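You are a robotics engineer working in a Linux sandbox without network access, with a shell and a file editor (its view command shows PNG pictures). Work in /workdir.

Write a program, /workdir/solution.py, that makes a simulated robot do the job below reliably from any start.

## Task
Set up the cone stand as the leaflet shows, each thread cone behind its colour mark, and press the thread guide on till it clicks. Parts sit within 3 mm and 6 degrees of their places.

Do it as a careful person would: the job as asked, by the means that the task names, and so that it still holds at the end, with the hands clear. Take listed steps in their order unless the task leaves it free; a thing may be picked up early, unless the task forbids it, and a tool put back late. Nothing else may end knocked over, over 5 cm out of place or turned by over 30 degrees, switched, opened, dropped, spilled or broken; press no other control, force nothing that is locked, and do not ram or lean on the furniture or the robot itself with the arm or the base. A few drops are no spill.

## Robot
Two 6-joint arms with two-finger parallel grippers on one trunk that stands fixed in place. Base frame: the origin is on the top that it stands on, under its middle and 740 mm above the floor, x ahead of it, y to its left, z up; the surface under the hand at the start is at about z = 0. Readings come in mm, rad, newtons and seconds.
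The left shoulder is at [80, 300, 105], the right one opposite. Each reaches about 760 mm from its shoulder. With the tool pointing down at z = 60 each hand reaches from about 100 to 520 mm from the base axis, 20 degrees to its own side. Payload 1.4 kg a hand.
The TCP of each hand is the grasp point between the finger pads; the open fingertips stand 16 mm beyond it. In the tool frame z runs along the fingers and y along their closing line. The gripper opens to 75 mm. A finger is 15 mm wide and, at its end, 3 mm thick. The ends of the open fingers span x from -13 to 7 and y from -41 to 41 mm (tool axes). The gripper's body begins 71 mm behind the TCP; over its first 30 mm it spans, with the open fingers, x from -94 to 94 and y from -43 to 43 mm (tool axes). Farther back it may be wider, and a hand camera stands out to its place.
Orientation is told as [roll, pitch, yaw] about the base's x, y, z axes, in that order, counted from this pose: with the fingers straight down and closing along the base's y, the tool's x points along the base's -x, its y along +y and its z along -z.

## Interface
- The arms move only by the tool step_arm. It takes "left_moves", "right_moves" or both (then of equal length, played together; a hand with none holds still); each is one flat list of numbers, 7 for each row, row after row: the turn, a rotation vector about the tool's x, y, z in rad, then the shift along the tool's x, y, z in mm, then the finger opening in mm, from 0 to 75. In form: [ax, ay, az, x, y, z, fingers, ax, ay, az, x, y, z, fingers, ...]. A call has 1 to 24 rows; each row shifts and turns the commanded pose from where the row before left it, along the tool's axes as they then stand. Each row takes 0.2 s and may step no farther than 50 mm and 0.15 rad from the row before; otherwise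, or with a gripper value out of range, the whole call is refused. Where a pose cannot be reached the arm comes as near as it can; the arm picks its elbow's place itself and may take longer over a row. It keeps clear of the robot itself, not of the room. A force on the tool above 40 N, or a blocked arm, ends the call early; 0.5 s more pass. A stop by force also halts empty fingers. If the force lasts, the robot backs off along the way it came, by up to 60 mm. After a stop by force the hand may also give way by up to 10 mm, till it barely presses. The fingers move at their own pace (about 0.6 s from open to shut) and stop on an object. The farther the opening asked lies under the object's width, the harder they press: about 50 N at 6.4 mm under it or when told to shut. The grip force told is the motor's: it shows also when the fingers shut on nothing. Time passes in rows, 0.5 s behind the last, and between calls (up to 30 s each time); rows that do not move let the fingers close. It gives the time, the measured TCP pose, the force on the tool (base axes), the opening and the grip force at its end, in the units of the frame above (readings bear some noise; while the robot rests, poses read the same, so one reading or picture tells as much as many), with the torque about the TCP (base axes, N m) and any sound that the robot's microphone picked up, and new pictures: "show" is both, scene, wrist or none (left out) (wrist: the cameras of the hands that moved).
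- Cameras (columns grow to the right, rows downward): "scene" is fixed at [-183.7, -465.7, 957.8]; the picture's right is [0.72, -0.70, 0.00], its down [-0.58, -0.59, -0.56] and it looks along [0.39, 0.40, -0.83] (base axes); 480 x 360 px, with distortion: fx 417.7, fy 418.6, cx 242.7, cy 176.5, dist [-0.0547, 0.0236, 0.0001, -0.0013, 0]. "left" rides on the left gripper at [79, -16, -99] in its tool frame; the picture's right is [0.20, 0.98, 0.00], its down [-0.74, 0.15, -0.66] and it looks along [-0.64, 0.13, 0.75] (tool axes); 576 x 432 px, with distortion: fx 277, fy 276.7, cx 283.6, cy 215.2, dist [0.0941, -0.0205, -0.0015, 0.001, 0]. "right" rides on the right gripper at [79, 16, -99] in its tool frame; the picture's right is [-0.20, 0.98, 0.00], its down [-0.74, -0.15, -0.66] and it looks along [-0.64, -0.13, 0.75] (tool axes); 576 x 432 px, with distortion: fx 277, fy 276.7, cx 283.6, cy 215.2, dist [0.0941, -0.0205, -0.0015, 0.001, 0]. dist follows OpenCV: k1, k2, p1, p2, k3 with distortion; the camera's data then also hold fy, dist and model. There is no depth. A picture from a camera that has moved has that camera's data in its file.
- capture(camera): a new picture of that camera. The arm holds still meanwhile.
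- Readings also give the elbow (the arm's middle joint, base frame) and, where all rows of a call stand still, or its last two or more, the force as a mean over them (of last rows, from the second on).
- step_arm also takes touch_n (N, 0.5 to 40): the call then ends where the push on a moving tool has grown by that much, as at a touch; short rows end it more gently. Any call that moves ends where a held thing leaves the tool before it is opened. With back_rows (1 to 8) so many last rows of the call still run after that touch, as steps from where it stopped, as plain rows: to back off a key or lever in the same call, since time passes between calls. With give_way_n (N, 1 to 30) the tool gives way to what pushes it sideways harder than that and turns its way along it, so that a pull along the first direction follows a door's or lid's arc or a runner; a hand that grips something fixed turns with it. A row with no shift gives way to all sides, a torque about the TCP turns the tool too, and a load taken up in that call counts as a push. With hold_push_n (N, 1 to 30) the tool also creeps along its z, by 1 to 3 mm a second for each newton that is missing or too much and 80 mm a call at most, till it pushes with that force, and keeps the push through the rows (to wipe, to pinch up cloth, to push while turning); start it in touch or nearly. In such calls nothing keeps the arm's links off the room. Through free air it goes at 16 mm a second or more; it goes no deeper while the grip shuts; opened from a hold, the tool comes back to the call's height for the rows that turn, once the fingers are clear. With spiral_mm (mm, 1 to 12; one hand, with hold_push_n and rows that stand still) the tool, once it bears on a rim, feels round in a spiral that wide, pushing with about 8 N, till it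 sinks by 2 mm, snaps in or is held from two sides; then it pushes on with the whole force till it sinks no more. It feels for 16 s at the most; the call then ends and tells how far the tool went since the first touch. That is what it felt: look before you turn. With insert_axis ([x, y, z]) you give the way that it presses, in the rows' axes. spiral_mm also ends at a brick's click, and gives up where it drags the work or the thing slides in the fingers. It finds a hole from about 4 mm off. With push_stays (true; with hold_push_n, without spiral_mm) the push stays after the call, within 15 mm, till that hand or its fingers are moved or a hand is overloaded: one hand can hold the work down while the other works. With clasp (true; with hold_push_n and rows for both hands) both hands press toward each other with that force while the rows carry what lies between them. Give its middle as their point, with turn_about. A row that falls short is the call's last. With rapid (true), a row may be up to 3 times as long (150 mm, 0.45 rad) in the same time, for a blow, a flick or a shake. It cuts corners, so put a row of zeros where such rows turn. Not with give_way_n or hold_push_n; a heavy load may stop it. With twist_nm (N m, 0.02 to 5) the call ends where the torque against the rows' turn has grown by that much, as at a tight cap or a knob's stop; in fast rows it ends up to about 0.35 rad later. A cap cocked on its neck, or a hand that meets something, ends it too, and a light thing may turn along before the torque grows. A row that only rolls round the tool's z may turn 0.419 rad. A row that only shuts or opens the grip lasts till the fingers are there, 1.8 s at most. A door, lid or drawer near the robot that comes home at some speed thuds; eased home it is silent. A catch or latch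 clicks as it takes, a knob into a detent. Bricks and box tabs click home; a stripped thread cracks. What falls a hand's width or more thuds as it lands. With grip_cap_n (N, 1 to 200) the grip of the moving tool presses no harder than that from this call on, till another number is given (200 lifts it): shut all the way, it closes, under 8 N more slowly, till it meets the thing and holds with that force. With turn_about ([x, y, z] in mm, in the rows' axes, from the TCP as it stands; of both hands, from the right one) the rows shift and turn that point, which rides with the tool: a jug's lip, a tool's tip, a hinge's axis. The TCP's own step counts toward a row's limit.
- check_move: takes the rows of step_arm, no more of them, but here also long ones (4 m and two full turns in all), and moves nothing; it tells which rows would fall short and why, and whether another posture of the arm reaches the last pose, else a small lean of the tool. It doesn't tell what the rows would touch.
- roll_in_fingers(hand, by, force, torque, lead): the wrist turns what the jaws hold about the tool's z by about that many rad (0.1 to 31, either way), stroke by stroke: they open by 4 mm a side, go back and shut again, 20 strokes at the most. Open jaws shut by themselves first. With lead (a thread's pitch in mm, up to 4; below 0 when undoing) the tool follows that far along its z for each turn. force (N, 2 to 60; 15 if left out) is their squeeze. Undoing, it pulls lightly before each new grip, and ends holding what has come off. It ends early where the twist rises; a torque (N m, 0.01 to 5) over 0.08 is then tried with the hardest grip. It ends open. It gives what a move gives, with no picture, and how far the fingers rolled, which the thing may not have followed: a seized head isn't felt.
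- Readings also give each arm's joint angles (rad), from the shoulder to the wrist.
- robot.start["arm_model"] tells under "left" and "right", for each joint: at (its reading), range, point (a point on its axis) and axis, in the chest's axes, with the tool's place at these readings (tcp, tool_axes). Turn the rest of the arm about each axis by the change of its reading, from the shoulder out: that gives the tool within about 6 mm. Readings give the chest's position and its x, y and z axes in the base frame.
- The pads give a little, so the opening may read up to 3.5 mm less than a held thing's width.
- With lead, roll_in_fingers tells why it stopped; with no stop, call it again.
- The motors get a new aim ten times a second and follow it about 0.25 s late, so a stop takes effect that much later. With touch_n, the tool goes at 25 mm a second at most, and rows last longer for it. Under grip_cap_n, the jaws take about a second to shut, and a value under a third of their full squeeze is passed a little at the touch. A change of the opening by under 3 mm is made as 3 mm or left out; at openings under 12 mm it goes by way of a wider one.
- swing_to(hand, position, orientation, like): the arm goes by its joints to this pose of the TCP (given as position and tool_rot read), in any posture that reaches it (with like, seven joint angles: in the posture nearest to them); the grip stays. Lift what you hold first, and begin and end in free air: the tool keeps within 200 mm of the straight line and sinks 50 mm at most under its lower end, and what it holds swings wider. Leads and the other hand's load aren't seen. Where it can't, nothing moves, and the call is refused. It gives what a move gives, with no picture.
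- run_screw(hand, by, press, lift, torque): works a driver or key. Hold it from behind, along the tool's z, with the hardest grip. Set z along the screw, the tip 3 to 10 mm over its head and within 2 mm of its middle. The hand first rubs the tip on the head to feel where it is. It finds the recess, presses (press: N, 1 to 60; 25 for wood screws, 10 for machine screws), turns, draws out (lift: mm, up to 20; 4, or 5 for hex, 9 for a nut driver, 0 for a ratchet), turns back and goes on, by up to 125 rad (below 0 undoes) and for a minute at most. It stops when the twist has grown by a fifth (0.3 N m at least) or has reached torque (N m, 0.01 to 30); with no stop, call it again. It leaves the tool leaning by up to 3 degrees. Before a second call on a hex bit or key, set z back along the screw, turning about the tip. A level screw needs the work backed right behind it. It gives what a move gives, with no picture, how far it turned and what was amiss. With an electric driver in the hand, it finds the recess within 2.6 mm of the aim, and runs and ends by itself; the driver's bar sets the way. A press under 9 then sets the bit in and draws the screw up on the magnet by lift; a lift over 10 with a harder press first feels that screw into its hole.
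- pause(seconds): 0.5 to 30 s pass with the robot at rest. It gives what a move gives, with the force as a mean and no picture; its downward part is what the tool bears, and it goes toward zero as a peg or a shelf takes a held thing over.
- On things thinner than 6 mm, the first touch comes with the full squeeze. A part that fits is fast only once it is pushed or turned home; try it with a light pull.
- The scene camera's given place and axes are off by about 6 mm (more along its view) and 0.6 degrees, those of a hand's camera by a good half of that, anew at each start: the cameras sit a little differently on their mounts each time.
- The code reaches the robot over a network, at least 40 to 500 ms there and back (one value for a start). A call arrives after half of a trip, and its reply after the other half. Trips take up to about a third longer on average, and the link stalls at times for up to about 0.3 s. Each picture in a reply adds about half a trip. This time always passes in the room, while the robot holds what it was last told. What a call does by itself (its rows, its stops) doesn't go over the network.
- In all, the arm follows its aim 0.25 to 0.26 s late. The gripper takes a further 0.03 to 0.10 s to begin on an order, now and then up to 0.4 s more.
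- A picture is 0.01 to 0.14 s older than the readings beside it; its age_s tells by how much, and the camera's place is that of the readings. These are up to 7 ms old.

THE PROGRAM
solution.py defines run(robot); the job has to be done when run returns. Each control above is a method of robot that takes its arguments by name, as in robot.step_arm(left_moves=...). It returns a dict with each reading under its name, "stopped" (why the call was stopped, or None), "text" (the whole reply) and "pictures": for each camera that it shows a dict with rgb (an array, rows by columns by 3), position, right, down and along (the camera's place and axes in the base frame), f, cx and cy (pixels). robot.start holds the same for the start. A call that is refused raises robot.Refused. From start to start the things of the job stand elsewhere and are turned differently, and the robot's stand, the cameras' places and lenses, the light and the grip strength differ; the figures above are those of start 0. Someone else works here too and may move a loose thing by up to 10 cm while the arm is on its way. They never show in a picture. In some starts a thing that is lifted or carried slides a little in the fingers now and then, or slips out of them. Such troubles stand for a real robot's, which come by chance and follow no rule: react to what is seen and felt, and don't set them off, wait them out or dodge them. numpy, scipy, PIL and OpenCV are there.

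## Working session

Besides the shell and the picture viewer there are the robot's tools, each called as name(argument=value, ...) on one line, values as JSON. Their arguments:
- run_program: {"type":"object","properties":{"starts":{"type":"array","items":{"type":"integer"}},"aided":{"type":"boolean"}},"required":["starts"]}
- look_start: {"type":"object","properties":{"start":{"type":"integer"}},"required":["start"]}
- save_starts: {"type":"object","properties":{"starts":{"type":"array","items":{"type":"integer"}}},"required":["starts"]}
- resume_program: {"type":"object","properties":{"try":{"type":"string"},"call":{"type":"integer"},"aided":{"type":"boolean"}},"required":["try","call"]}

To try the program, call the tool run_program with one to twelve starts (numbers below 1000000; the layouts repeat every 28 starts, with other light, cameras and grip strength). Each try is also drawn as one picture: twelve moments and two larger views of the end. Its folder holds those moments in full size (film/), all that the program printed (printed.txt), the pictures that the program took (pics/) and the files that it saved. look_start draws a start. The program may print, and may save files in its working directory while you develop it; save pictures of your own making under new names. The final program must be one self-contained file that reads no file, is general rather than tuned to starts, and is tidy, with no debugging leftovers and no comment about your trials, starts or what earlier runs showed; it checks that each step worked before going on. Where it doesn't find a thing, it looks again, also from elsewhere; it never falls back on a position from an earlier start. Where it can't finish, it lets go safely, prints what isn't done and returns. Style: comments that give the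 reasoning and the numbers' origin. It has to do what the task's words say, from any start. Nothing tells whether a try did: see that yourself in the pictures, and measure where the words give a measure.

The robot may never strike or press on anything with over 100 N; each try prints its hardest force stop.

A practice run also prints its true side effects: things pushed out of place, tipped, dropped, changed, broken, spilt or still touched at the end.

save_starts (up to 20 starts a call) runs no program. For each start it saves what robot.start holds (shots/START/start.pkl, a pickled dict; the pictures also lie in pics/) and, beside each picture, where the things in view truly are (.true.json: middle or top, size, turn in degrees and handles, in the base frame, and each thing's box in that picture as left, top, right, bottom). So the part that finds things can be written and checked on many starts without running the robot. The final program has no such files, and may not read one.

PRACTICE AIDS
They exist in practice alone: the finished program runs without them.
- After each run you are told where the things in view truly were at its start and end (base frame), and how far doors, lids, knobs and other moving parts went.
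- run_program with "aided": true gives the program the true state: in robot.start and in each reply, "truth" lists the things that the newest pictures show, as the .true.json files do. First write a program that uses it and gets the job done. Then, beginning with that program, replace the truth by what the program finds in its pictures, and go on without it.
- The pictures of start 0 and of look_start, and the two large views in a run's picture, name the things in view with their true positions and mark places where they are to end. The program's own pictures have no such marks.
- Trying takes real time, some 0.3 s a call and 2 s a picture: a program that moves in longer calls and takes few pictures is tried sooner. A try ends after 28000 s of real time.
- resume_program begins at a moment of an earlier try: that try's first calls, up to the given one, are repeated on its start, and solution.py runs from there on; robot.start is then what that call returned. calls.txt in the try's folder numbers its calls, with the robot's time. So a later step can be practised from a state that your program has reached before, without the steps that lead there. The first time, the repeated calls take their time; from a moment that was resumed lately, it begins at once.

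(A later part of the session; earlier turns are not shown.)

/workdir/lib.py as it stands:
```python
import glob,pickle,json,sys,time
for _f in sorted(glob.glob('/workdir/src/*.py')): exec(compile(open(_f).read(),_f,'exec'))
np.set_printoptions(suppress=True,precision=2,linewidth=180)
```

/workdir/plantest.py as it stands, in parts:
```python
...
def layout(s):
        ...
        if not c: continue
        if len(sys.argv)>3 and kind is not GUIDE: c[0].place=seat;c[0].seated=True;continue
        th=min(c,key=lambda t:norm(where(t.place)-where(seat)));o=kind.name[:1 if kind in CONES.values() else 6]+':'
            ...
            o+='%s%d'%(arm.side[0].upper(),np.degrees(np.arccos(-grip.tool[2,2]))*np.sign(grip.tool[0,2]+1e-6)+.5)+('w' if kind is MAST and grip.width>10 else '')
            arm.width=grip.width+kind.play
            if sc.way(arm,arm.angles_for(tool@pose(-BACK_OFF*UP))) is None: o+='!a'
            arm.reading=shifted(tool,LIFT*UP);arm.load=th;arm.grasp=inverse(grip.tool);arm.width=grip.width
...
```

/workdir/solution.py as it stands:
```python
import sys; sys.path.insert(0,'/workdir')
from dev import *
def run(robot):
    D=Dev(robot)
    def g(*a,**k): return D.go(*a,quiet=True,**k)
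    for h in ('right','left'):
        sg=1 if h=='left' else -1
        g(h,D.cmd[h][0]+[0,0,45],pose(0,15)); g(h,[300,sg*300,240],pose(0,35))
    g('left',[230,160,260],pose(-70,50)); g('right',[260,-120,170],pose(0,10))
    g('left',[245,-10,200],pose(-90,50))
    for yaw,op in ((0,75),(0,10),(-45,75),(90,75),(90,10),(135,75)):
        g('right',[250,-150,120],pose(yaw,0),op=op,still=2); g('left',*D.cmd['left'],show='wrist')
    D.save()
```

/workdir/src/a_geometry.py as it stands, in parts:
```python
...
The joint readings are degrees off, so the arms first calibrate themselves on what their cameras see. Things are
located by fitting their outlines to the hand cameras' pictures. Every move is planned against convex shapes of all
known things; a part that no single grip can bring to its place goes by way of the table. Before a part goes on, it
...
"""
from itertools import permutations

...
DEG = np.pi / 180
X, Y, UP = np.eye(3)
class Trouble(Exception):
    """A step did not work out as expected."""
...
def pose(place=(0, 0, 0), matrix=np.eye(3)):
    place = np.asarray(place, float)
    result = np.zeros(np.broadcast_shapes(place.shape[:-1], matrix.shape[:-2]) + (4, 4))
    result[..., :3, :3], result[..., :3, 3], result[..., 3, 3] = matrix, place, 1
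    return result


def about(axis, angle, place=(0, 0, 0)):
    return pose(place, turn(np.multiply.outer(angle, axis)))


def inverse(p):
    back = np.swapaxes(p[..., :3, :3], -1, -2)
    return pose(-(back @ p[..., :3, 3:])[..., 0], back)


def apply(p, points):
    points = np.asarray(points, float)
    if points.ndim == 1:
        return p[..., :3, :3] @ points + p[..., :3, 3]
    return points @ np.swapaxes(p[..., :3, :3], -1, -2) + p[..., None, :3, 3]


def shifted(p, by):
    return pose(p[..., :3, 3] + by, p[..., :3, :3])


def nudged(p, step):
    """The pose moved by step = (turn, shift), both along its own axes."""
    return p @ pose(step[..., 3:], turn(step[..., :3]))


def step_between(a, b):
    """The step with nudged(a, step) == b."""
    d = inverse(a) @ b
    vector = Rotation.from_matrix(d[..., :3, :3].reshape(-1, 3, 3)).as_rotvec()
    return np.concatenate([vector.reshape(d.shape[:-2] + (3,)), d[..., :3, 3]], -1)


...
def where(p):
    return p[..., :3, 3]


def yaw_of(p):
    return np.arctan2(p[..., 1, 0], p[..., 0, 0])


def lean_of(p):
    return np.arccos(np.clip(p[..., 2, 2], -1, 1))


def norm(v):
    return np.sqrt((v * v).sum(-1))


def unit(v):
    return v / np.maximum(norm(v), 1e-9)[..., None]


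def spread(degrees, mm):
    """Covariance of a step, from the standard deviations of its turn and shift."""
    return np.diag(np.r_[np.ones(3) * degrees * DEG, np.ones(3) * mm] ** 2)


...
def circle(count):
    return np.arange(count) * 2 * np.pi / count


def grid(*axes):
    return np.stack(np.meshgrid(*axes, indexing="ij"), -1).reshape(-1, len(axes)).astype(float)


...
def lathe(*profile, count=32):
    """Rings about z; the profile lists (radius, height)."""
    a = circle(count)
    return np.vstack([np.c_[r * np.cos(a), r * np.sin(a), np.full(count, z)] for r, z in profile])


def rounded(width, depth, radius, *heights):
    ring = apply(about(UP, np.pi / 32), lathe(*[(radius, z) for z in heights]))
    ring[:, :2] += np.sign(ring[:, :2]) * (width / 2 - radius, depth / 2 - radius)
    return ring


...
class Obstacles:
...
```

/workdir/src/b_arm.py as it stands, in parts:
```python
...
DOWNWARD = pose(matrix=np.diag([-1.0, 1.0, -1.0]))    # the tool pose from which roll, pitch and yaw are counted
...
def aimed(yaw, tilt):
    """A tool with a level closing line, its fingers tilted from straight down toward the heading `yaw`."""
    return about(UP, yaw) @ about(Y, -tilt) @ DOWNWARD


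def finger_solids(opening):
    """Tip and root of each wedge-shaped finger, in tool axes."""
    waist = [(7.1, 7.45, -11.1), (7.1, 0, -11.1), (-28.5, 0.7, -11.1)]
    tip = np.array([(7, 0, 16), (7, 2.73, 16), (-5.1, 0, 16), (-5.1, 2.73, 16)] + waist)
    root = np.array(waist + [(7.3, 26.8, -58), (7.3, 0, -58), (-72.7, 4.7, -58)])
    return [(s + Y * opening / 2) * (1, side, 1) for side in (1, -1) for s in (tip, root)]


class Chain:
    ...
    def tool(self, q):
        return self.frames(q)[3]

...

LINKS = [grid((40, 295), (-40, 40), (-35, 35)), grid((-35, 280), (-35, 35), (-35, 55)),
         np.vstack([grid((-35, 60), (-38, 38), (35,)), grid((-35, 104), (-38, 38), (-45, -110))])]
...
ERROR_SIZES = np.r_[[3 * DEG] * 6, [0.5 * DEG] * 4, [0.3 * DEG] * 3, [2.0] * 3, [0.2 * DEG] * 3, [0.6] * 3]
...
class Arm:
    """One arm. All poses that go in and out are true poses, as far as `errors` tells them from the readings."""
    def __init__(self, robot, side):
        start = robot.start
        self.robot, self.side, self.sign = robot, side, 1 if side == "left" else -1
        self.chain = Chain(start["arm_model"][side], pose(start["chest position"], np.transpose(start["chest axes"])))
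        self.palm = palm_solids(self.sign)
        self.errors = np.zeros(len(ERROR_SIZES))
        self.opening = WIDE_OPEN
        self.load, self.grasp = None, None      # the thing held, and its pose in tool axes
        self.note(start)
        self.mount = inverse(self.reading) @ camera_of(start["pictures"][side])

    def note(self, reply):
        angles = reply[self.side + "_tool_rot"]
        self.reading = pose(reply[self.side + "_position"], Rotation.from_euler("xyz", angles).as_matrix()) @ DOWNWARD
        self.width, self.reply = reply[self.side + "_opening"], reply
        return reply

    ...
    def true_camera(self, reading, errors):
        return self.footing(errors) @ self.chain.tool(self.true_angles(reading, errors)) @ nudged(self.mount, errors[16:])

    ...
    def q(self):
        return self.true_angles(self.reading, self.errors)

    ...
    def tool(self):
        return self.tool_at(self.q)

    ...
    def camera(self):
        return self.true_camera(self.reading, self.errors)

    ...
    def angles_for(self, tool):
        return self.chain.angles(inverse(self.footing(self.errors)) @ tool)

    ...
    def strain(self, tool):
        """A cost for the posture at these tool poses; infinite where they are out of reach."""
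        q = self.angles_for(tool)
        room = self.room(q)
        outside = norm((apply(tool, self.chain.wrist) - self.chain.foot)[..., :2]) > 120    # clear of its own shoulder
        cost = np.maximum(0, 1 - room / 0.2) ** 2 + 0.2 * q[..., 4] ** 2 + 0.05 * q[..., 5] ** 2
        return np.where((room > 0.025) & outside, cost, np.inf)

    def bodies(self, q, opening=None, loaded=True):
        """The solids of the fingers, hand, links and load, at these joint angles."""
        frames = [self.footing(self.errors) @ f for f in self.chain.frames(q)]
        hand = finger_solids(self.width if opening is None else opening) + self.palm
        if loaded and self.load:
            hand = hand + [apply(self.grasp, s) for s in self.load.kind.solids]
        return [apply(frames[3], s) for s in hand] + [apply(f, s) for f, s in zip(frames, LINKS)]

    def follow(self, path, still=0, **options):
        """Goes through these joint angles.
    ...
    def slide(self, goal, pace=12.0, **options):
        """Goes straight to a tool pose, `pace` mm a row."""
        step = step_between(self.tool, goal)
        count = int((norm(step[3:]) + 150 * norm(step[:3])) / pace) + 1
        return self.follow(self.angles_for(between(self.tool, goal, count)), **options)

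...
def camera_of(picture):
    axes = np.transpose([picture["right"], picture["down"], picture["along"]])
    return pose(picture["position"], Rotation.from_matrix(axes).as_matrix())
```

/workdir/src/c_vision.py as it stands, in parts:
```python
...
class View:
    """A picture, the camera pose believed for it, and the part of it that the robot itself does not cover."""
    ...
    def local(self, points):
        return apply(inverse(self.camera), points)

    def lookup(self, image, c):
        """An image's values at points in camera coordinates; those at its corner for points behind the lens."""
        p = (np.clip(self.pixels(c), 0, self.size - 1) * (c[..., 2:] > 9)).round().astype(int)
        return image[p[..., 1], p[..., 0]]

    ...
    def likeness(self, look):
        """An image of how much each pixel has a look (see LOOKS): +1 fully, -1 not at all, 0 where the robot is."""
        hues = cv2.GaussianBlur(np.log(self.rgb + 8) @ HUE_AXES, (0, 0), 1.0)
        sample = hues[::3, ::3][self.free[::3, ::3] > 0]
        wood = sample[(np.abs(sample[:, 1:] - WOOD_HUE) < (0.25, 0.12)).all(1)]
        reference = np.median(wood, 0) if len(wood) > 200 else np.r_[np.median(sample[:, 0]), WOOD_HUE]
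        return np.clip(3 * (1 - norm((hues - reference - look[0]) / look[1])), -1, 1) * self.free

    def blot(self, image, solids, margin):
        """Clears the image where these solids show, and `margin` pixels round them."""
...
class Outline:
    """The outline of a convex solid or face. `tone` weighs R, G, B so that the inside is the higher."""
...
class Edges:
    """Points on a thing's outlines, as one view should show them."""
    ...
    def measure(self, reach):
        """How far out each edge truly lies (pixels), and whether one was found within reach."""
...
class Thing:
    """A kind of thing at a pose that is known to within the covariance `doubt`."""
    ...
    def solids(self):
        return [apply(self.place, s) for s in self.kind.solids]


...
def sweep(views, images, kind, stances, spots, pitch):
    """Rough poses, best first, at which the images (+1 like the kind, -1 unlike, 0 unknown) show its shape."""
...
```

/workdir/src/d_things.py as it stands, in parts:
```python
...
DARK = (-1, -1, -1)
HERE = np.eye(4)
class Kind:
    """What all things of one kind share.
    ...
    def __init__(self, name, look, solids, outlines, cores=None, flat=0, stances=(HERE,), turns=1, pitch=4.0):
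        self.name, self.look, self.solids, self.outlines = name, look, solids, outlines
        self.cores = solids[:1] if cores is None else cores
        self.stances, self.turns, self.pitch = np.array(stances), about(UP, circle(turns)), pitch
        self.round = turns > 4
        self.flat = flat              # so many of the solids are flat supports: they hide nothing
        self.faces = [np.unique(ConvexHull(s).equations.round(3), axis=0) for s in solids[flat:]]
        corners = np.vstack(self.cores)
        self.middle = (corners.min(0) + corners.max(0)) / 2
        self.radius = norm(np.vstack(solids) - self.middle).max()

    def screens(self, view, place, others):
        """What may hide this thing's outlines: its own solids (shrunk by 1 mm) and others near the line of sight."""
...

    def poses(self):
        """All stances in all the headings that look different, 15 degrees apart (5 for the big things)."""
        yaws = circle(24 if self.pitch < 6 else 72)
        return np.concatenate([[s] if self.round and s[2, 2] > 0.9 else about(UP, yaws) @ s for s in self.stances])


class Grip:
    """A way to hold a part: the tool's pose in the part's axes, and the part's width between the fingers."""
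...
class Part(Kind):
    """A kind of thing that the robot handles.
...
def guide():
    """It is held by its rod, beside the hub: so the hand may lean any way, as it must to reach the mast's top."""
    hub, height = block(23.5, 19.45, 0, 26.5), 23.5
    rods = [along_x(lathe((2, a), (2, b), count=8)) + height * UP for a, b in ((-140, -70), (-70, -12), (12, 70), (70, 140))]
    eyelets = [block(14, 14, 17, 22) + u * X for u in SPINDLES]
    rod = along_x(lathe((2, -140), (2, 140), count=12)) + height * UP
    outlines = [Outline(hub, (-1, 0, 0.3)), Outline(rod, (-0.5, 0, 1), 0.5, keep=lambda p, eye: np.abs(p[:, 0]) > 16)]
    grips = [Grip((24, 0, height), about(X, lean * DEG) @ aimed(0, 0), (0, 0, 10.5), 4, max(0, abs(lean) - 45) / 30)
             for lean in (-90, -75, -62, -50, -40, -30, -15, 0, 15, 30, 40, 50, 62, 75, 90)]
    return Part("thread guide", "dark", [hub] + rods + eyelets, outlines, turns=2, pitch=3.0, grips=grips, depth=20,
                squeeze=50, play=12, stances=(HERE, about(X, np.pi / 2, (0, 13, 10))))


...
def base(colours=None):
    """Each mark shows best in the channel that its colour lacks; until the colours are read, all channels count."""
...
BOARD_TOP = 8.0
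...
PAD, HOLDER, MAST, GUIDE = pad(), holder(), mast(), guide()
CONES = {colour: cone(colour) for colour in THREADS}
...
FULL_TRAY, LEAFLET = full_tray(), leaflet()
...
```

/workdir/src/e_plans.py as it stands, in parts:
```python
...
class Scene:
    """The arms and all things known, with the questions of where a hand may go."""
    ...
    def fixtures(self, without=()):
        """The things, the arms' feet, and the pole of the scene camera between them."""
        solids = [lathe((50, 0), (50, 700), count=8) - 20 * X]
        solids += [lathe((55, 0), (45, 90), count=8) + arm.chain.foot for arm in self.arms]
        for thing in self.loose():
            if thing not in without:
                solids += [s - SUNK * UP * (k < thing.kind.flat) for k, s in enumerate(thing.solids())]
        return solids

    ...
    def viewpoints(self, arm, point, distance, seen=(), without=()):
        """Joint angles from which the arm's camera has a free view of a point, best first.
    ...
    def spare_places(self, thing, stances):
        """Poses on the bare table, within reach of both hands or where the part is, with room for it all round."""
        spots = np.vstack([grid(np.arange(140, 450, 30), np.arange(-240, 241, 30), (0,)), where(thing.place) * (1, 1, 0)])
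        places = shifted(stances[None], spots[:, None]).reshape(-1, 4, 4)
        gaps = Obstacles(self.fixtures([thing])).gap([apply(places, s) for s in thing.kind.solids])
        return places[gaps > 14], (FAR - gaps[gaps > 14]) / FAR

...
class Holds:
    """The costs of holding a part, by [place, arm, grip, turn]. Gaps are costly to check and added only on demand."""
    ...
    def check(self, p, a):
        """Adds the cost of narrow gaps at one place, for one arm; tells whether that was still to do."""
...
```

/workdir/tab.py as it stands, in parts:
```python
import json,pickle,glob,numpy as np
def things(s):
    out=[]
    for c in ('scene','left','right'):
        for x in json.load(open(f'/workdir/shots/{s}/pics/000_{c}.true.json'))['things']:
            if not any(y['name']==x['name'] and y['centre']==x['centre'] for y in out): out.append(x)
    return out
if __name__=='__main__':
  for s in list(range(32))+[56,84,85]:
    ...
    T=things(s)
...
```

```bash
cd /workdir; cat > /tmp/a.py <<'E'
import sys; sys.path.insert(0,'/workdir')
from plantest import *
print([np.degrees(np.arccos(-g.tool[2,2])).round()*np.sign(g.tool[1,2]) for g in GUIDE.grips])
for s in (0,3,4,5,6,11,13):
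    sc,B=layout(s);th=sc.of(GUIDE)[0];seat=B.place@pose((0,0,186))
    print(s,where(th.place),where(seat),where(sc.of(LEAFLET)[0].place))
    H=Holds(sc,th,GUIDE.grips,np.array([th.place,seat]),1)
    for a in(1,):
        pre=H.cost[:,a].min(2).copy();H.check(0,a);H.check(1,a)
        print('  ','LR'[a],'pick',pre[0].round(1),H.cost[0,a].min(1).round(1),'\n      seat',pre[1].round(1))
        arm=sc.arms[a];ok=np.isfinite(arm.strain(H.tools[0]));q=arm.angles_for(H.tools[0][ok]);b=arm.bodies(q,16)
        for t in sc.things:
            if t is not th:
                g=Obstacles(t.solids()).gap(b)
                if g.min()<2: print('     ',t.kind.name,(g<1.5).mean().round(2),end=';')
        print()
E
python3 /tmp/a.py
```

```text
[np.float64(-90.0), np.float64(-75.0), np.float64(-62.0), np.float64(-50.0), np.float64(-40.0), np.float64(-30.0), np.float64(-15.0), np.float64(0.0), np.float64(15.0), np.float64(30.0), np.float64(40.0), np.float64(50.0), np.float64(62.0), np.float64(75.0), np.float64(90.0)]
0 [285. -15.   8.] [183. -70. 186.] [ 353. -110.    0.]
   R pick [inf 1.  0.6 0.4 0.2 0.1 0.  0.1 inf inf inf inf inf inf inf] [inf inf inf inf inf 0.2 0.1 0.1 inf inf inf inf inf inf inf] 
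      seat [inf inf inf inf inf inf inf inf inf inf inf inf inf inf inf]
      base 0.5;      leaflet 0.12;
3 [410. -69.   8.] [ 285. -120.  186.] [ 478. -160.    0.]
   R pick [inf 0.8 0.5 0.3 0.2 0.1 0.1 1.  1.6 inf inf inf 1.  0.9 inf] [inf inf inf inf 0.2 0.2 0.1 1.  1.6 inf inf inf inf inf inf] 
      seat [inf 1.9 1.2 0.5 0.2 inf inf inf inf inf inf inf inf inf inf]
      base 0.27;      leaflet 0.07;
4 [398. -95.   8.] [ 279. -157.  186.] [ 466. -197.    0.]
   R pick [inf 1.  0.6 0.3 0.2 0.1 0.  0.4 inf inf inf inf inf inf inf] [inf inf inf inf 0.3 0.3 1.5 0.4 inf inf inf inf inf inf inf] 
      seat [inf 2.  1.2 0.5 0.3 inf inf inf inf inf inf inf inf inf inf]
      base 0.5;      pad tray 0.25;      felt pad 0.12;
5 [403. -81.   8.] [287. -84. 186.] [ 471. -124.    0.]
   R pick [inf 0.8 0.5 0.3 0.2 0.1 0.1 0.3 0.4 0.4 0.4 0.5 0.6 inf inf] [inf inf inf inf inf 0.2 0.1 0.3 0.4 0.5 0.7 inf inf inf inf] 
      seat [inf 2.  1.2 0.7 inf inf inf inf inf inf inf inf inf inf inf]
      base 0.4;      leaflet 0.07;
6 [ 351.99 -188.55   10.  ] [ 242. -161.  186.] [ 456. -201.    0.]
   R pick [0.7 0.6 0.5 0.4 inf inf inf inf 1.  0.4 0.2 0.2 0.3 0.4 0.6] [1.1 1.4 inf inf inf inf inf inf inf inf inf inf inf 1.2 0.9] 
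      seat [inf inf inf inf inf inf inf inf inf inf inf inf inf inf inf]
      base 0.67;
11 [ 313.   -141.23   10.  ] [ 243. -169.  186.] [ 447. -209.    0.]
   R pick [0.5 0.7 inf inf inf inf inf inf inf inf inf inf inf 0.7 0.8] [1.3 1.7 inf inf inf inf inf inf inf inf inf inf inf inf inf] 
      seat [inf inf inf inf inf inf inf inf inf inf inf inf inf inf inf]
      guide rest 0.6;      leaflet 0.4;
13 [ 380. -169.    8.] [ 230. -203.  186.] [ 448. -243.    0.]
   R pick [inf 0.8 0.5 0.3 0.2 0.1 0.1 0.1 0.3 0.3 0.3 0.4 inf inf inf] [inf inf inf inf 0.2 0.2 0.2 0.1 0.3 0.4 0.4 0.9 inf inf inf] 
      seat [inf inf inf inf inf inf inf inf inf inf inf inf inf inf inf]
      base 0.2;      leaflet 0.13;
```

```bash
cd /workdir; python3 - <<'E'
s=open('src/d_things.py').read()
a=s.index('    grips = [Grip((24, 0, height)');b=s.index('    return Part("thread guide"')
s=s[:a]+'''    grips = [Grip((25, 0, height), about(X, lean * DEG) @ aimed(0, tilt * DEG), (1, 0, 10), 4,
                  max(0, abs(lean) - 45) / 30 + tilt / 100)
             for lean in (-90, -75, -60, -48, -36, -24, -12, 0, 12, 24, 36, 48, 60, 75, 90) for tilt in (0, 16, 30)]
'''+s[b:]
open('src/d_things.py','w').write(s)
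s=open('src/b_arm.py').read()
s=s.replace("> 120    # clear of its own shoulder","> 65     # off the turntable's axis").replace("grid((40, 295)","grid((115, 295)")
open('src/b_arm.py','w').write(s)
s=open('src/e_plans.py').read()
s=s.replace("lathe((55, 0), (45, 90), count=8)","lathe((55, 0), (55, 140), count=8)")
s=s.replace('''        gaps = Obstacles(self.fixtures([thing])).gap([apply(places, s) for s in thing.kind.solids])
        return places[gaps > 14], (FAR - gaps[gaps > 14]) / FAR''','''        fixtures, solids = Obstacles(self.fixtures([thing])), [apply(places, s) for s in thing.kind.solids]
        gaps = np.minimum(fixtures.gap(solids[:1]), 2 * fixtures.gap(solids))       # a rod may reach over a tray
        return places[gaps > 14], (FAR - gaps[gaps > 14]) / FAR''')
s=s.replace("np.arange(140, 450, 30), np.arange(-240, 241, 30)","np.arange(110, 450, 30), np.arange(-330, 331, 30)")
open('src/e_plans.py','w').write(s)
s=open('plantest.py').read()
s=s.replace("            arm.width=grip.width+kind.play\n","            if kind is GUIDE: o+='(%d,%d)'%tuple(np.degrees([np.arctan2(grip.tool[1,2],-grip.tool[2,2]),np.arcsin(grip.tool[0,2])]).round())+('' if last else str(where(goal)[:2])+str(int(yaw_of(goal)/DEG)))\n            arm.width=grip.width+kind.play\n")
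s=s.replace("c[0].place=seat;c[0].seated=True;continue","c[0].place=seat;c[0].seated=True;continue")
open('plantest.py','w').write(s)
E
export OMP_NUM_THREADS=1; (python3 plantest.py "range(0,28,2)" 0 g > /tmp/p0.txt 2>&1 &  python3 plantest.py "range(1,28,2)" 0 g > /tmp/p1.txt 2>&1; wait); sort -n /tmp/p0.txt /tmp/p1.txt
```

```text
0 G:L32(12,30) 0s
1 G:R29(-24,16) 0s
2 G:R29(-24,16) 0s
3 G:R29(-24,16) 0s
4 G:R12(-12,0)[170. -90.]89R29(-24,16) 2s
5 G:R32(-12,30) 0s
6 G:R90(-90,0)[97. 60.]89R77(-75,30) 11s
7 G:R29(-24,16) 0s
8 G:R29(-24,16) 0s
9 G:R29(-24,16) 0s
10 G:R32(-12,30) 0s
11 G:R76(-75,16) 0s
12 G:R0(0,0)[200. -60.]89R29(-24,16) 2s
13 G:R38(-24,30) 0s
14 G:R29(-24,16) 0s
15 G:R32(-12,30) 0s
16 G:R12(-12,0)[410. -30.]89R39(-36,16) 2s
17 G:R20(-12,16)[380.   0.]59R29(-24,16) 3s
18 G:R32(-12,30) 0s
19 G:R29(-24,16) 0s
20 G:R32(-12,30) 0s
21 G:R29(-24,16) 0s
22 G:R29(-24,16) 0s
23 G:R38(-24,30) 0s
24 G:R32(-12,30) 0s
25 G:L29(24,16) 0s
26 G:R29(-24,16) 0s
27 G:R29(-24,16) 0s
```

```bash
cd /workdir; cat > src/f_seeing.py <<'E'


# ---------------------------------------------------------------- seeing

def fingers_kind(opening):
    """The fingers' outlines; farther back than these, the real fingers are rounded."""
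    solids = finger_solids(opening)
    keeps = (lambda p, eye: p[:, 2] > -10.4,
             lambda p, eye: (p[:, 2] < -11.8) & (p[:, 2] > np.where(p[:, 0] < -5, -24, -38)))
    return Kind("fingers", "dark", solids, [Outline(s, DARK, keep=keeps[k % 2]) for k, s in enumerate(solids)])


def levelled(place):
    return about(UP, yaw_of(place), where(place))


class Calibration:
    """Finds the arms' errors from sightings of things that stand on the table, all seen from several postures."""

    def __init__(self, arms):
        self.arms, self.sightings, self.cuts, self.cost = arms, [], set(), 0.0

    def add(self, view, landmark, seen):
        """A landmark that someone has moved shows as a jump in the misfit; its sightings are then cut in two."""
        weight = np.linalg.cholesky(np.linalg.inv(seen.doubt + spread(0.12, 0.6))).T
        self.sightings.append((view.arm, view.reading, landmark, inverse(view.camera) @ seen.place, weight))
        best = self.solve(self.cuts)
        if best[0] > self.cost + 30:
            options = [self.solve(self.cuts | {k}) for k, s in enumerate(self.sightings) if s[2] is landmark]
            best = min([(best[0] - 15, *best[1:])] + options[1:], key=lambda option: option[0])
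        self.cost, self.cuts, errors, places = best
        for arm, values in zip(self.arms, errors):
            arm.errors = values
        for (_, _, thing, _, _), place in zip(self.sightings, places):
            thing.place = place

    def solve(self, cuts):
        arms, readings, landmarks, seen, weights = zip(*self.sightings)
        readings, seen, weights = np.array(readings), np.array(seen), np.array(weights)
        keys = [(id(mark), sum(c <= k and landmarks[c] is mark for c in cuts)) for k, mark in enumerate(landmarks)]
        firsts = [keys.index(key) for key in dict.fromkeys(keys)]
        index = np.array([firsts.index(keys.index(key)) for key in keys])
        mine = [np.array([a is arm for a in arms]) for arm in self.arms]
        # A tray or the base lies flat on the table; a cone stands on its tray or, less likely, beside it.
        sizes = np.array([(1e-4, 1e-4, 1, 100, 100, 0.2) if landmarks[k].kind.flat else (0.01, 0.01, 1, 100, 100, 2)
                          for k in firsts])

        def believed(errors):
            cameras = np.empty_like(seen)
            for arm, rows, values in zip(self.arms, mine, errors):
                if rows.any():
                    cameras[rows] = arm.true_camera(readings[rows], values)
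            return cameras @ seen

        guesses = levelled(believed([arm.errors for arm in self.arms])[firsts])
        guesses[:, 2, 3] = [0 if landmarks[k].kind.flat else BOARD_TOP for k in firsts]
        split = 2 * len(ERROR_SIZES)

        def unpack(x):
            return x[:split].reshape(2, -1) * ERROR_SIZES, nudged(guesses, x[split:].reshape(-1, 6) * sizes)[index]

        def misfit(x):
            errors, places = unpack(x)
            return np.r_[(weights @ step_between(believed(errors), places)[..., None]).ravel(), x]

        start = np.r_[np.ravel([arm.errors / ERROR_SIZES for arm in self.arms]), np.zeros(sizes.size)]
        result = least_squares(misfit, start, loss="soft_l1", f_scale=3, x_scale="jac", ftol=1e-3, max_nfev=20)
        return (result.cost, cuts, *unpack(result.x))


class Eyes:
    """Takes pictures and keeps the scene's things in line with them."""

    def __init__(self, robot, scene):
        self.robot, self.scene = robot, scene
        self.views = []           # the latest views since anything was moved

    def measure_mount(self, arm, picture):
        """The camera sits some 3 mm off its given place; the fingers in its picture show where."""
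        fingers, = fit([View(picture, arm.given_mount)], [Thing(fingers_kind(arm.width), HERE, spread(0.3, 3.6))],
                       reaches=(14, 10, 7, 5, 3, 2))
        if fingers.support > arm.mount_support:
            arm.mount, arm.mount_support = inverse(fingers.place) @ arm.given_mount, fingers.support

    def picture(self, arm):
        picture = self.robot.capture(camera=arm.side)["pictures"][arm.side]
        arm.reading = camera_of(picture) @ inverse(arm.given_mount)
        if arm.mount_support < 0.85 and arm.width > 70:
            self.measure_mount(arm, picture)
        view, other = View(picture, arm.camera), self.scene.other(arm)
        view.arm, view.reading = arm, arm.reading
        view.blot(view.free, [b[0] for b in arm.bodies(arm.q[None], loaded=False)[:5]], 4)
        view.blot(view.free, [b[0] for b in other.bodies(other.q[None], loaded=False)], 3)
        self.views = self.views[-7:] + [view]
        return view

    def travel(self, arm, goal):
        """Moves an arm to these joint angles if there is a clear way."""
        path = self.scene.way(arm, goal)
        if path is not None and arm.follow(path)["stopped"]:
            raise Trouble(f"the {arm.side} arm was stopped on its way: {arm.reply['stopped']}")
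        return path is not None

    def look_at(self, arm, point, distance=230, **wishes):
        """A view of a point, or None if this arm can't get one."""
        for goal in islice(self.scene.viewpoints(arm, point, distance, **wishes), 3):
            if self.travel(arm, goal):
                return self.picture(arm)
        return None

    def park(self, arm):
        """Folds an arm up at its own side, high over the trays."""
        tool = about(UP, arm.sign * 55 * DEG, arm.chain.foot) @ shifted(aimed(0, 32 * DEG), (190, 0, 225))
        if norm(arm.angles_for(tool) - arm.q) > 0.1:
            self.travel(arm, arm.angles_for(tool))

    def candidates(self, views, kind, stances, middle, radius, others=()):
        """Rough poses of a kind within `radius` of a point, best first; what `others` cover does not count."""
        images = [view.blot(view.likeness(kind.look), [s for t in others if t.kind.look == kind.look
                                                       for s in t.solids()[:len(t.kind.cores)]], 2) for view in views]
        steps = np.arange(-radius, radius + 1, kind.pitch)
        spots = grid(steps, steps, (0,))
        spots = spots[norm(spots) <= radius] + middle * (1, 1, 0)
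        if len(kind.cores) == 1:      # most spots are ruled out by the look of the thing's middle alone
            centres = spots + apply(stances, kind.middle).mean(0)
            votes = np.array([view.lookup(image, view.local(centres)) for view, image in zip(views, images)])
            spots = spots[votes.sum(0) > kind.plainness * np.abs(votes).sum(0)]
        return sweep(views, images, kind, stances, spots, kind.pitch)

    def sight(self, view, kind, stances, middle, radius):
        """A landmark in a single view whose camera may be degrees and centimetres off."""
        loose = spread((4, 4, 90 if kind.round else 4), 20)
        found = [fit([view], [Thing(kind, guess, loose)], reaches=(16, 11, 7, 5, 3, 2, 2))[0]
                 for guess in islice(self.candidates([view], kind, stances, middle, radius), 3)]
        best = max(found, key=lambda t: t.count * t.support, default=None)
        return best if best and best.support > 0.62 and best.count > (30 if kind.round else 70) else None

    def detect(self, kind, number, middle, radius, stances=None):
        """Adds up to `number` things of a kind that the latest views show."""
        scene = self.scene
        stances = shifted(kind.poses(), kind.level * UP) if stances is None else stances
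        views = [v for v in self.views if v.lookup(v.free, v.local(middle + lathe((0, 20), (radius / 2, 20)))).any()]
        for _ in range(number if views else 0):
            found = []
            for guess in islice(self.candidates(views, kind, stances, middle, radius, scene.loose()), 5):
                found.append(self.refine(views, Thing(kind, guess, kind.doubt(guess))))
                if found[-1].support > 0.85 and found[-1].count > 2 * kind.least:
                    break
            taken = [apply(t.place, t.kind.middle) for t in scene.loose() if t.kind.look == kind.look]
            found = [t for t in found if t.support > kind.enough and t.count > kind.least
                     and all(norm(apply(t.place, kind.middle) - p) > 22 for p in taken)]
            if not found:
                break
            scene.things.append(max(found, key=lambda t: t.support * t.count ** 0.3))

    def refine(self, views, thing):
        """Fits one thing in the three nearest views that show it."""
        middle = apply(thing.place, thing.kind.middle)
        ring = apply(thing.place, np.vstack(thing.kind.cores))
        shown = [v.lookup(v.free, v.local(ring)).mean() / norm(middle - where(v.camera)) for v in views]
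        chosen = [views[k] for k in np.argsort(shown)[::-1][:3]]
        return fit(chosen, [thing], [t for t in self.scene.loose() if t is not thing], reaches=(10, 7, 4, 3, 2))[0]

    def survey(self):
        """Finds the base, the pad tray and the cones, and calibrates both arms on them."""
        scene, (left, right) = self.scene, self.scene.arms
        scene.floor = UNKNOWN_HEIGHT
        calibration, landmarks, seen = Calibration(scene.arms), {}, {left: [], right: []}
        plain = base()

        def study(view, kinds):
            seen[view.arm].append(view.arm.q)
            for kind in kinds:
                view.camera = view.arm.camera
                known, level = landmarks.get(kind), BOARD_TOP * kind.round * UP
                if known:      # 100 mm for someone's doing, and some more for the arm's error
                    stances = about(UP, yaw_of(known.place) + np.arange(-20, 21, 5) * DEG)[:1 if kind.round else 9]
                    found = self.sight(view, kind, shifted(stances, level), where(known.place), 130)
                else:
                    ahead = where(view.camera) + 220 * unit(view.camera[:3, 2] * (1, 1, 0))
                    found = self.sight(view, kind, shifted(kind.poses()[:1 if kind.round else 72], level), ahead, 240)
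                if found:
                    if not known:
                        known = landmarks[kind] = Thing(kind, found.place)
                        scene.things.append(known)
                    calibration.add(view, known, found)

        cones = list(CONES.values())
        for arm, kinds, headings in ((left, [FULL_TRAY], (-10, -40, 20, -70)), (right, cones, (-35, -5, -65, 25)),
                                     (right, [plain], (40, 15, 65, -10, 85))):
            for heading in headings:
                if not all(kind in landmarks for kind in kinds):
                    tool = about(UP, heading * DEG, arm.chain.foot) @ shifted(aimed(0, 17 * DEG), (200, 0, 195))
                    if self.travel(arm, arm.angles_for(tool)):
                        study(self.picture(arm), kinds)
        if plain not in landmarks:
            raise Trouble("the base is not to be seen")
        for arm, kinds, count in ((right, [plain], 4), (right, cones, 3), (left, [FULL_TRAY], 4), (left, [plain], 4),
                                  (right, [FULL_TRAY], 2)):
            self.park(scene.other(arm))
            known = [landmarks[kind] for kind in kinds if kind in landmarks]
            for _ in range(count if known else 0):
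                point = np.mean([apply(t.place, t.kind.middle) for t in known], 0)
                view = self.look_at(arm, point, 260, seen=seen[arm], without=known)
                if view:
                    study(view, kinds)
        for view in self.views:
            view.camera = view.arm.true_camera(view.reading, view.arm.errors)
        return landmarks[plain]


UNKNOWN_HEIGHT = 120.0      # the cones' tops; only the mast and the leaflet are taller
E
python3 - <<'E'
import re
def sub(f,a,b):
    s=open(f).read(); assert a in s,(f,a); open(f,'w').write(s.replace(a,b))
sub('/workdir/src/a_geometry.py','from itertools import permutations','from itertools import islice, permutations')
sub('/workdir/src/b_arm.py','''        self.mount = inverse(self.reading) @ camera_of(start["pictures"][side])''','''        self.mount = self.given_mount = inverse(self.reading) @ camera_of(start["pictures"][side])
        self.mount_support = 0.5                # a fit of the fingers must be better than this to count''')
sub('/workdir/src/d_things.py','''        self.round = turns > 4
''','''        self.round = turns > 4
        self.level, self.plainness, self.enough, self.least = 0.0, 0.1, 0.55, 25
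''')
sub('/workdir/src/d_things.py','''    def poses(self):''','''    def doubt(self, guess):
        if self.flat or self.pitch > 10:
            return spread((0.2, 0.2, 4), (8, 8, 0.7))
        return spread(10, 6)

    def poses(self):''')
E
cat > src/g_job.py <<'E'


class Job:
    def __init__(self, robot):
        self.arms = [Arm(robot, side) for side in ("left", "right")]
        self.scene = Scene(self.arms)
        self.eyes = Eyes(robot, self.scene)
        for arm in self.arms:
            self.eyes.measure_mount(arm, robot.start["pictures"][arm.side])

    def rise(self):
        """Straight up from between whatever is near, then back toward the shoulder."""
        for arm in self.arms:
            heading = arm.q[0]
            arm.slide(shifted(aimed(yaw_of(arm.tool @ DOWNWARD), 15 * DEG), where(arm.tool) + 60 * UP))
            arm.slide(about(UP, heading, arm.chain.foot) @ shifted(aimed(0, 20 * DEG), (200, 0, 200)), 25)


def run(robot):
    job = Job(robot)
    job.rise()
    job.eyes.survey()
    return job
E
cat > devtail.py <<'E'

# ======== development harness (never part of the final file)
import pickle as _pk, time as _tm, os as _os, json as _js, traceback as _tb
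np.set_printoptions(suppress=True,precision=2,linewidth=200)
_LOG=[None]
def L(*a):
    print(*a,file=_LOG[0],flush=True)
class Recorder:
    def __init__(s,robot,n=0):
        s.r=robot;s.start=robot.start;s.Refused=robot.Refused;s.n=n;s.f=open('calls.pkl','wb');s.truth={};s.keep(None,{},robot.start)
    def keep(s,m,k,r):
        d=dict(r);d['pictures']={c:{a:b for a,b in p.items() if a!='rgb'} for c,p in (r.get('pictures') or {}).items()}
        _pk.dump((s.n,m,k,d),s.f);s.f.flush()
    def __getattr__(s,m):
        def call(**k):
            r=getattr(s.r,m)(**k);s.n+=1;s.keep(m,k,r);_note(s.n,m,k,r);return r
        return call
class Replayer:
    class Refused(Exception): pass
    def __init__(s,run):
        s.run=run;s.calls=[];f=open(run+'/calls.pkl','rb')
        try:
            while 1: s.calls.append(_pk.load(f))
        except EOFError: pass
        s.i=0;s.n=s.calls[0][0];s.start=s.load(0)
    def load(s,i):
        n,m,k,d=s.calls[i]
        for c,p in d['pictures'].items(): p['rgb']=cv2.imread('%s/pics/%03d_%s.png'%(s.run,n,c))[...,::-1].copy()
        return d
    def __getattr__(s,m):
        def call(**k):
            s.i+=1
            if s.i>=len(s.calls) or s.calls[s.i][1]!=m or set(k)!=set(s.calls[s.i][2]) or k.get('camera')!=s.calls[s.i][2].get('camera'): raise SystemExit('replay diverges at %d'%s.i)
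            s.n=s.calls[s.i][0];r=s.load(s.i);_note(s.n,m,k,r);return r
        return call
_R=[None];_TRUTH=[]
def _note(n,m,k,r):
    _TRUTH[:]=r.get('truth') or _TRUTH
    if m=='capture': return
    h='left' if 'left_moves' in k or k.get('hand')=='left' else 'right'
    o={a:b for a,b in k.items() if 'moves' not in a};rows=np.reshape(k.get(h+'_moves',[0]*7),(-1,7))
    extra=[l for l in r['text'].split('\n') if any(w in l.lower() for w in('sound','click','thud','short','slid','heard'))]
    if _CFG.get('calls') or r['stopped'] or extra: L('  #%d %s %dr'%(n,h[0],len(rows)),np.round(r[h+'_position'],1),'F',r[h+'_force'],'w',r[h+'_opening'],r[h+'_gripper_force'],o or '',r['stopped'] or '',*[e[:200] for e in extra])
_CFG={}
def overlay(views,things,others,name):
    ims=[]
    for v in views[:3]:
        im=cv2.resize((255*(v.rgb/255)**.8*(.7+.3*v.free[...,None])).astype(np.uint8),None,fx=2,fy=2,interpolation=cv2.INTER_CUBIC)
        ts=things if v is views[0] else _fit([v],[Thing(t.kind,t.place,VIEW_DOUBT) for t in things],others,(4,2))
        for t in ts:
            e=Edges(v,t.kind.outlines,t.place,t.kind.screens(v,t.place,[(o.kind,o.place) for o in [*ts,*others] if o is not t]));off,seen=e.measure(2)
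            for p,ok in zip(e.pixels,seen&(abs(off)<.9)): cv2.circle(im,tuple(np.round(((p+.5)*2-.5)*8).astype(int)),11,(0,255,0) if ok else (255,0,0),-1,cv2.LINE_AA,3)
        ims.append(im[::-1,::-1])
    cv2.imwrite(name,np.hstack(ims)[...,::-1],[cv2.IMWRITE_JPEG_QUALITY,88])
def brief(t): return '%s %s y%.1f l%.1f s%.2f n%d'%(t.kind.name,where(t.place).round(1),yaw_of(t.place)/DEG,lean_of(t.place)/DEG,t.support,t.count)
_fit=fit;_FITS=[]
def fit(views,things,others=(),*a,**k):
    out=_fit(views,things,others,*a,**k)
    for t in out: t.made=(views,out,[Thing(o.kind,o.place) for o in others])
    if _CFG.get('fits'): L('     fit@%d v%d'%(_R[0].n,len(views)),' | '.join(brief(t) for t in out))
    return out
def show(t,tag=''):
    if _CFG.get('draw') and hasattr(t,'made'):
        _os.makedirs(_CFG.get('dir','ov'),exist_ok=True);overlay(*t.made,'%s/%03d_%s%s.jpg'%(_CFG.get('dir','ov'),_R[0].n,t.kind.name.replace(' ','_'),tag))
def after(cls,name,f):
    g=getattr(cls,name)
    def h(*a,**k):
        t=_tm.process_time();r=g(*a,**k);f(r,_tm.process_time()-t,*a,**k);return r
    setattr(cls,name,h)
exec(open('/workdir/devhooks.py').read())
_run=run
def run(robot):
    _CFG.update(_js.load(open('/workdir/devcfg.json')));_LOG[0]=open('dev.log','w')
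    _R[0]=Recorder(robot);t=_tm.time()
    try: devrun(_R[0])
    except Exception: L(_tb.format_exc());print(_tb.format_exc()[-600:])
    L('real %.0f s cpu %.0f s calls %d'%(_tm.time()-t,_tm.process_time(),_R[0].n))
E
cat > devhooks.py <<'E'
def _cal(r,t,self,view,landmark,seen):
    L('cal #%d %s'%(_R[0].n,view.arm.side[0]),brief(seen),'-> cost %.0f'%self.cost,self.cuts or '',where(landmark.place).round(1),'%.1fs'%t);show(seen)
after(Calibration,'add',_cal)
after(Eyes,'sight',lambda r,t,self,view,kind,*a:None if r else L('no sight #%d'%_R[0].n,kind.name,'%.1fs'%t))
after(Eyes,'measure_mount',lambda r,t,self,arm,p:L('mount',arm.side,step_between(arm.given_mount,arm.mount)*([57.3]*3+[1]*3),'%.2f'%arm.mount_support))
after(Scene,'way',lambda r,t,self,arm,goal:L('  way',arm.side,'none' if r is None else len(r),'%.1fs'%t) if r is None or t>2 else None)
def _survey(r,t,self):
    for a in self.scene.arms: L('errors',a.side,a.errors[:6]/DEG,a.errors[6:13]/DEG,a.errors[13:16],a.errors[19:])
    for th in self.scene.things: L('   ',brief(th))
after(Eyes,'survey',_survey)
def devrun(robot): _run(robot)
E
echo '{"draw":1}' > devcfg.json
cat > build.py <<'E'
import glob,sys
s=''.join(open(f).read() for f in sorted(glob.glob('/workdir/src/*.py')))
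if 'final' not in sys.argv: s+=open('/workdir/devtail.py').read()
open('/workdir/solution.py','w').write(s);compile(s,'solution.py','exec');print(s.count('\n'),'lines')
E
cat > replay.py <<'E'
from lib import *
exec(open('/workdir/devtail.py').read())
_LOG[0]=sys.stdout;_CFG.update(dir='/workdir/v/ov');_CFG.update({a:1 for a in sys.argv[2:]})
_R[0]=Replayer(glob.glob('/workdir/runs/'+sys.argv[1]+'*')[0])
if __name__=='__main__': devrun(_R[0])
E
python3 build.py
```

```text
1335 lines
```

run_program(starts=[3])

```text
start 3: the program ran to its end; ended at 14 s after 6 calls; force stops 0; side effects: none; picture: runs/009_start3/film.png
truly, at the start (base frame, mm): cone stand base middle [285.0, -120.0, 42.0], turned -85.0 degrees; flat mast middle [412.0, 147.0, 106.0], turned -90.0 degrees; felt pad middle [261.0, 300.0, 19.0], turned -90.0 degrees; cone holder middle [334.0, 201.0, 29.0], turned 92.0 degrees; yellow thread cone middle [431.0, -419.0, 61.0], turned -102.0 degrees; felt pad middle [261.0, 224.0, 19.0], turned -90.0 degrees; cone holder middle [336.0, 148.0, 29.0], turned -90.0 degrees; green thread cone middle [316.0, -492.0, 61.0], turned -102.0 degrees; felt pad middle [260.0, 148.0, 19.0], turned -90.0 degrees; cone holder middle [441.0, 328.0, 29.0], turned 139.0 degrees; red thread cone middle [410.0, -512.0, 61.0], turned -102.0 degrees; felt pad middle [337.0, 300.0, 19.0], turned -90.0 degrees; cone holder middle [436.0, 187.0, 29.0], turned 169.0 degrees; blue thread cone middle [337.0, -398.0, 61.0], turned -102.0 degrees; thread guide middle [410.0, -69.0, 22.0], turned -88.0 degrees; thread cone board middle [373.0, -455.0, 12.0], turned -102.0 degrees
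truly, at the end (base frame, mm): cone stand base middle [285.0, -120.0, 42.0], turned -85.0 degrees; flat mast middle [412.0, 147.0, 106.0], turned -90.0 degrees; felt pad middle [261.0, 300.0, 19.0], turned -90.0 degrees; cone holder middle [334.0, 201.0, 29.0], turned 92.0 degrees; yellow thread cone middle [431.0, -419.0, 61.0], turned -102.0 degrees; felt pad middle [261.0, 224.0, 19.0], turned -90.0 degrees; cone holder middle [336.0, 148.0, 29.0], turned -90.0 degrees; green thread cone middle [316.0, -492.0, 61.0], turned -102.0 degrees; felt pad middle [260.0, 148.0, 19.0], turned -90.0 degrees; cone holder middle [441.0, 328.0, 29.0], turned 139.0 degrees; red thread cone middle [410.0, -512.0, 61.0], turned -102.0 degrees; felt pad middle [337.0, 300.0, 19.0], turned -90.0 degrees; cone holder middle [436.0, 187.0, 29.0], turned 169.0 degrees; blue thread cone middle [337.0, -398.0, 61.0], turned -102.0 degrees; thread guide middle [410.0, -69.0, 22.0], turned -88.0 degrees; pad and holder board middle [337.0, 224.0, 17.0], turned -90.0 degrees
~~~~~~~~~~~~~~^^^^^^^^^^^^^^^^^^^^^^^^^^^^^^^^^^^^^^^
  File "solution.py", line 1142, in candidates
    images = [view.blot(view.likeness(kind.look), [s for t in others if t.kind.look == kind.look
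                        ~~~~~~~~~~~~~^^^^^^^^^^^
  File "solution.py", line 464, in likeness
    return np.clip(3 * (1 - norm((hues - reference - look[0]) / look[1])), -1, 1) * self.free
                                  ~~~~~~~~~~~~~~~~~^~~~~~~~~
numpy._core._exceptions._UFuncNoLoopError: ufunc 'subtract' did not contain a loop with signature matching types (dtype('float32'), dtype('<U1')) -> None
```

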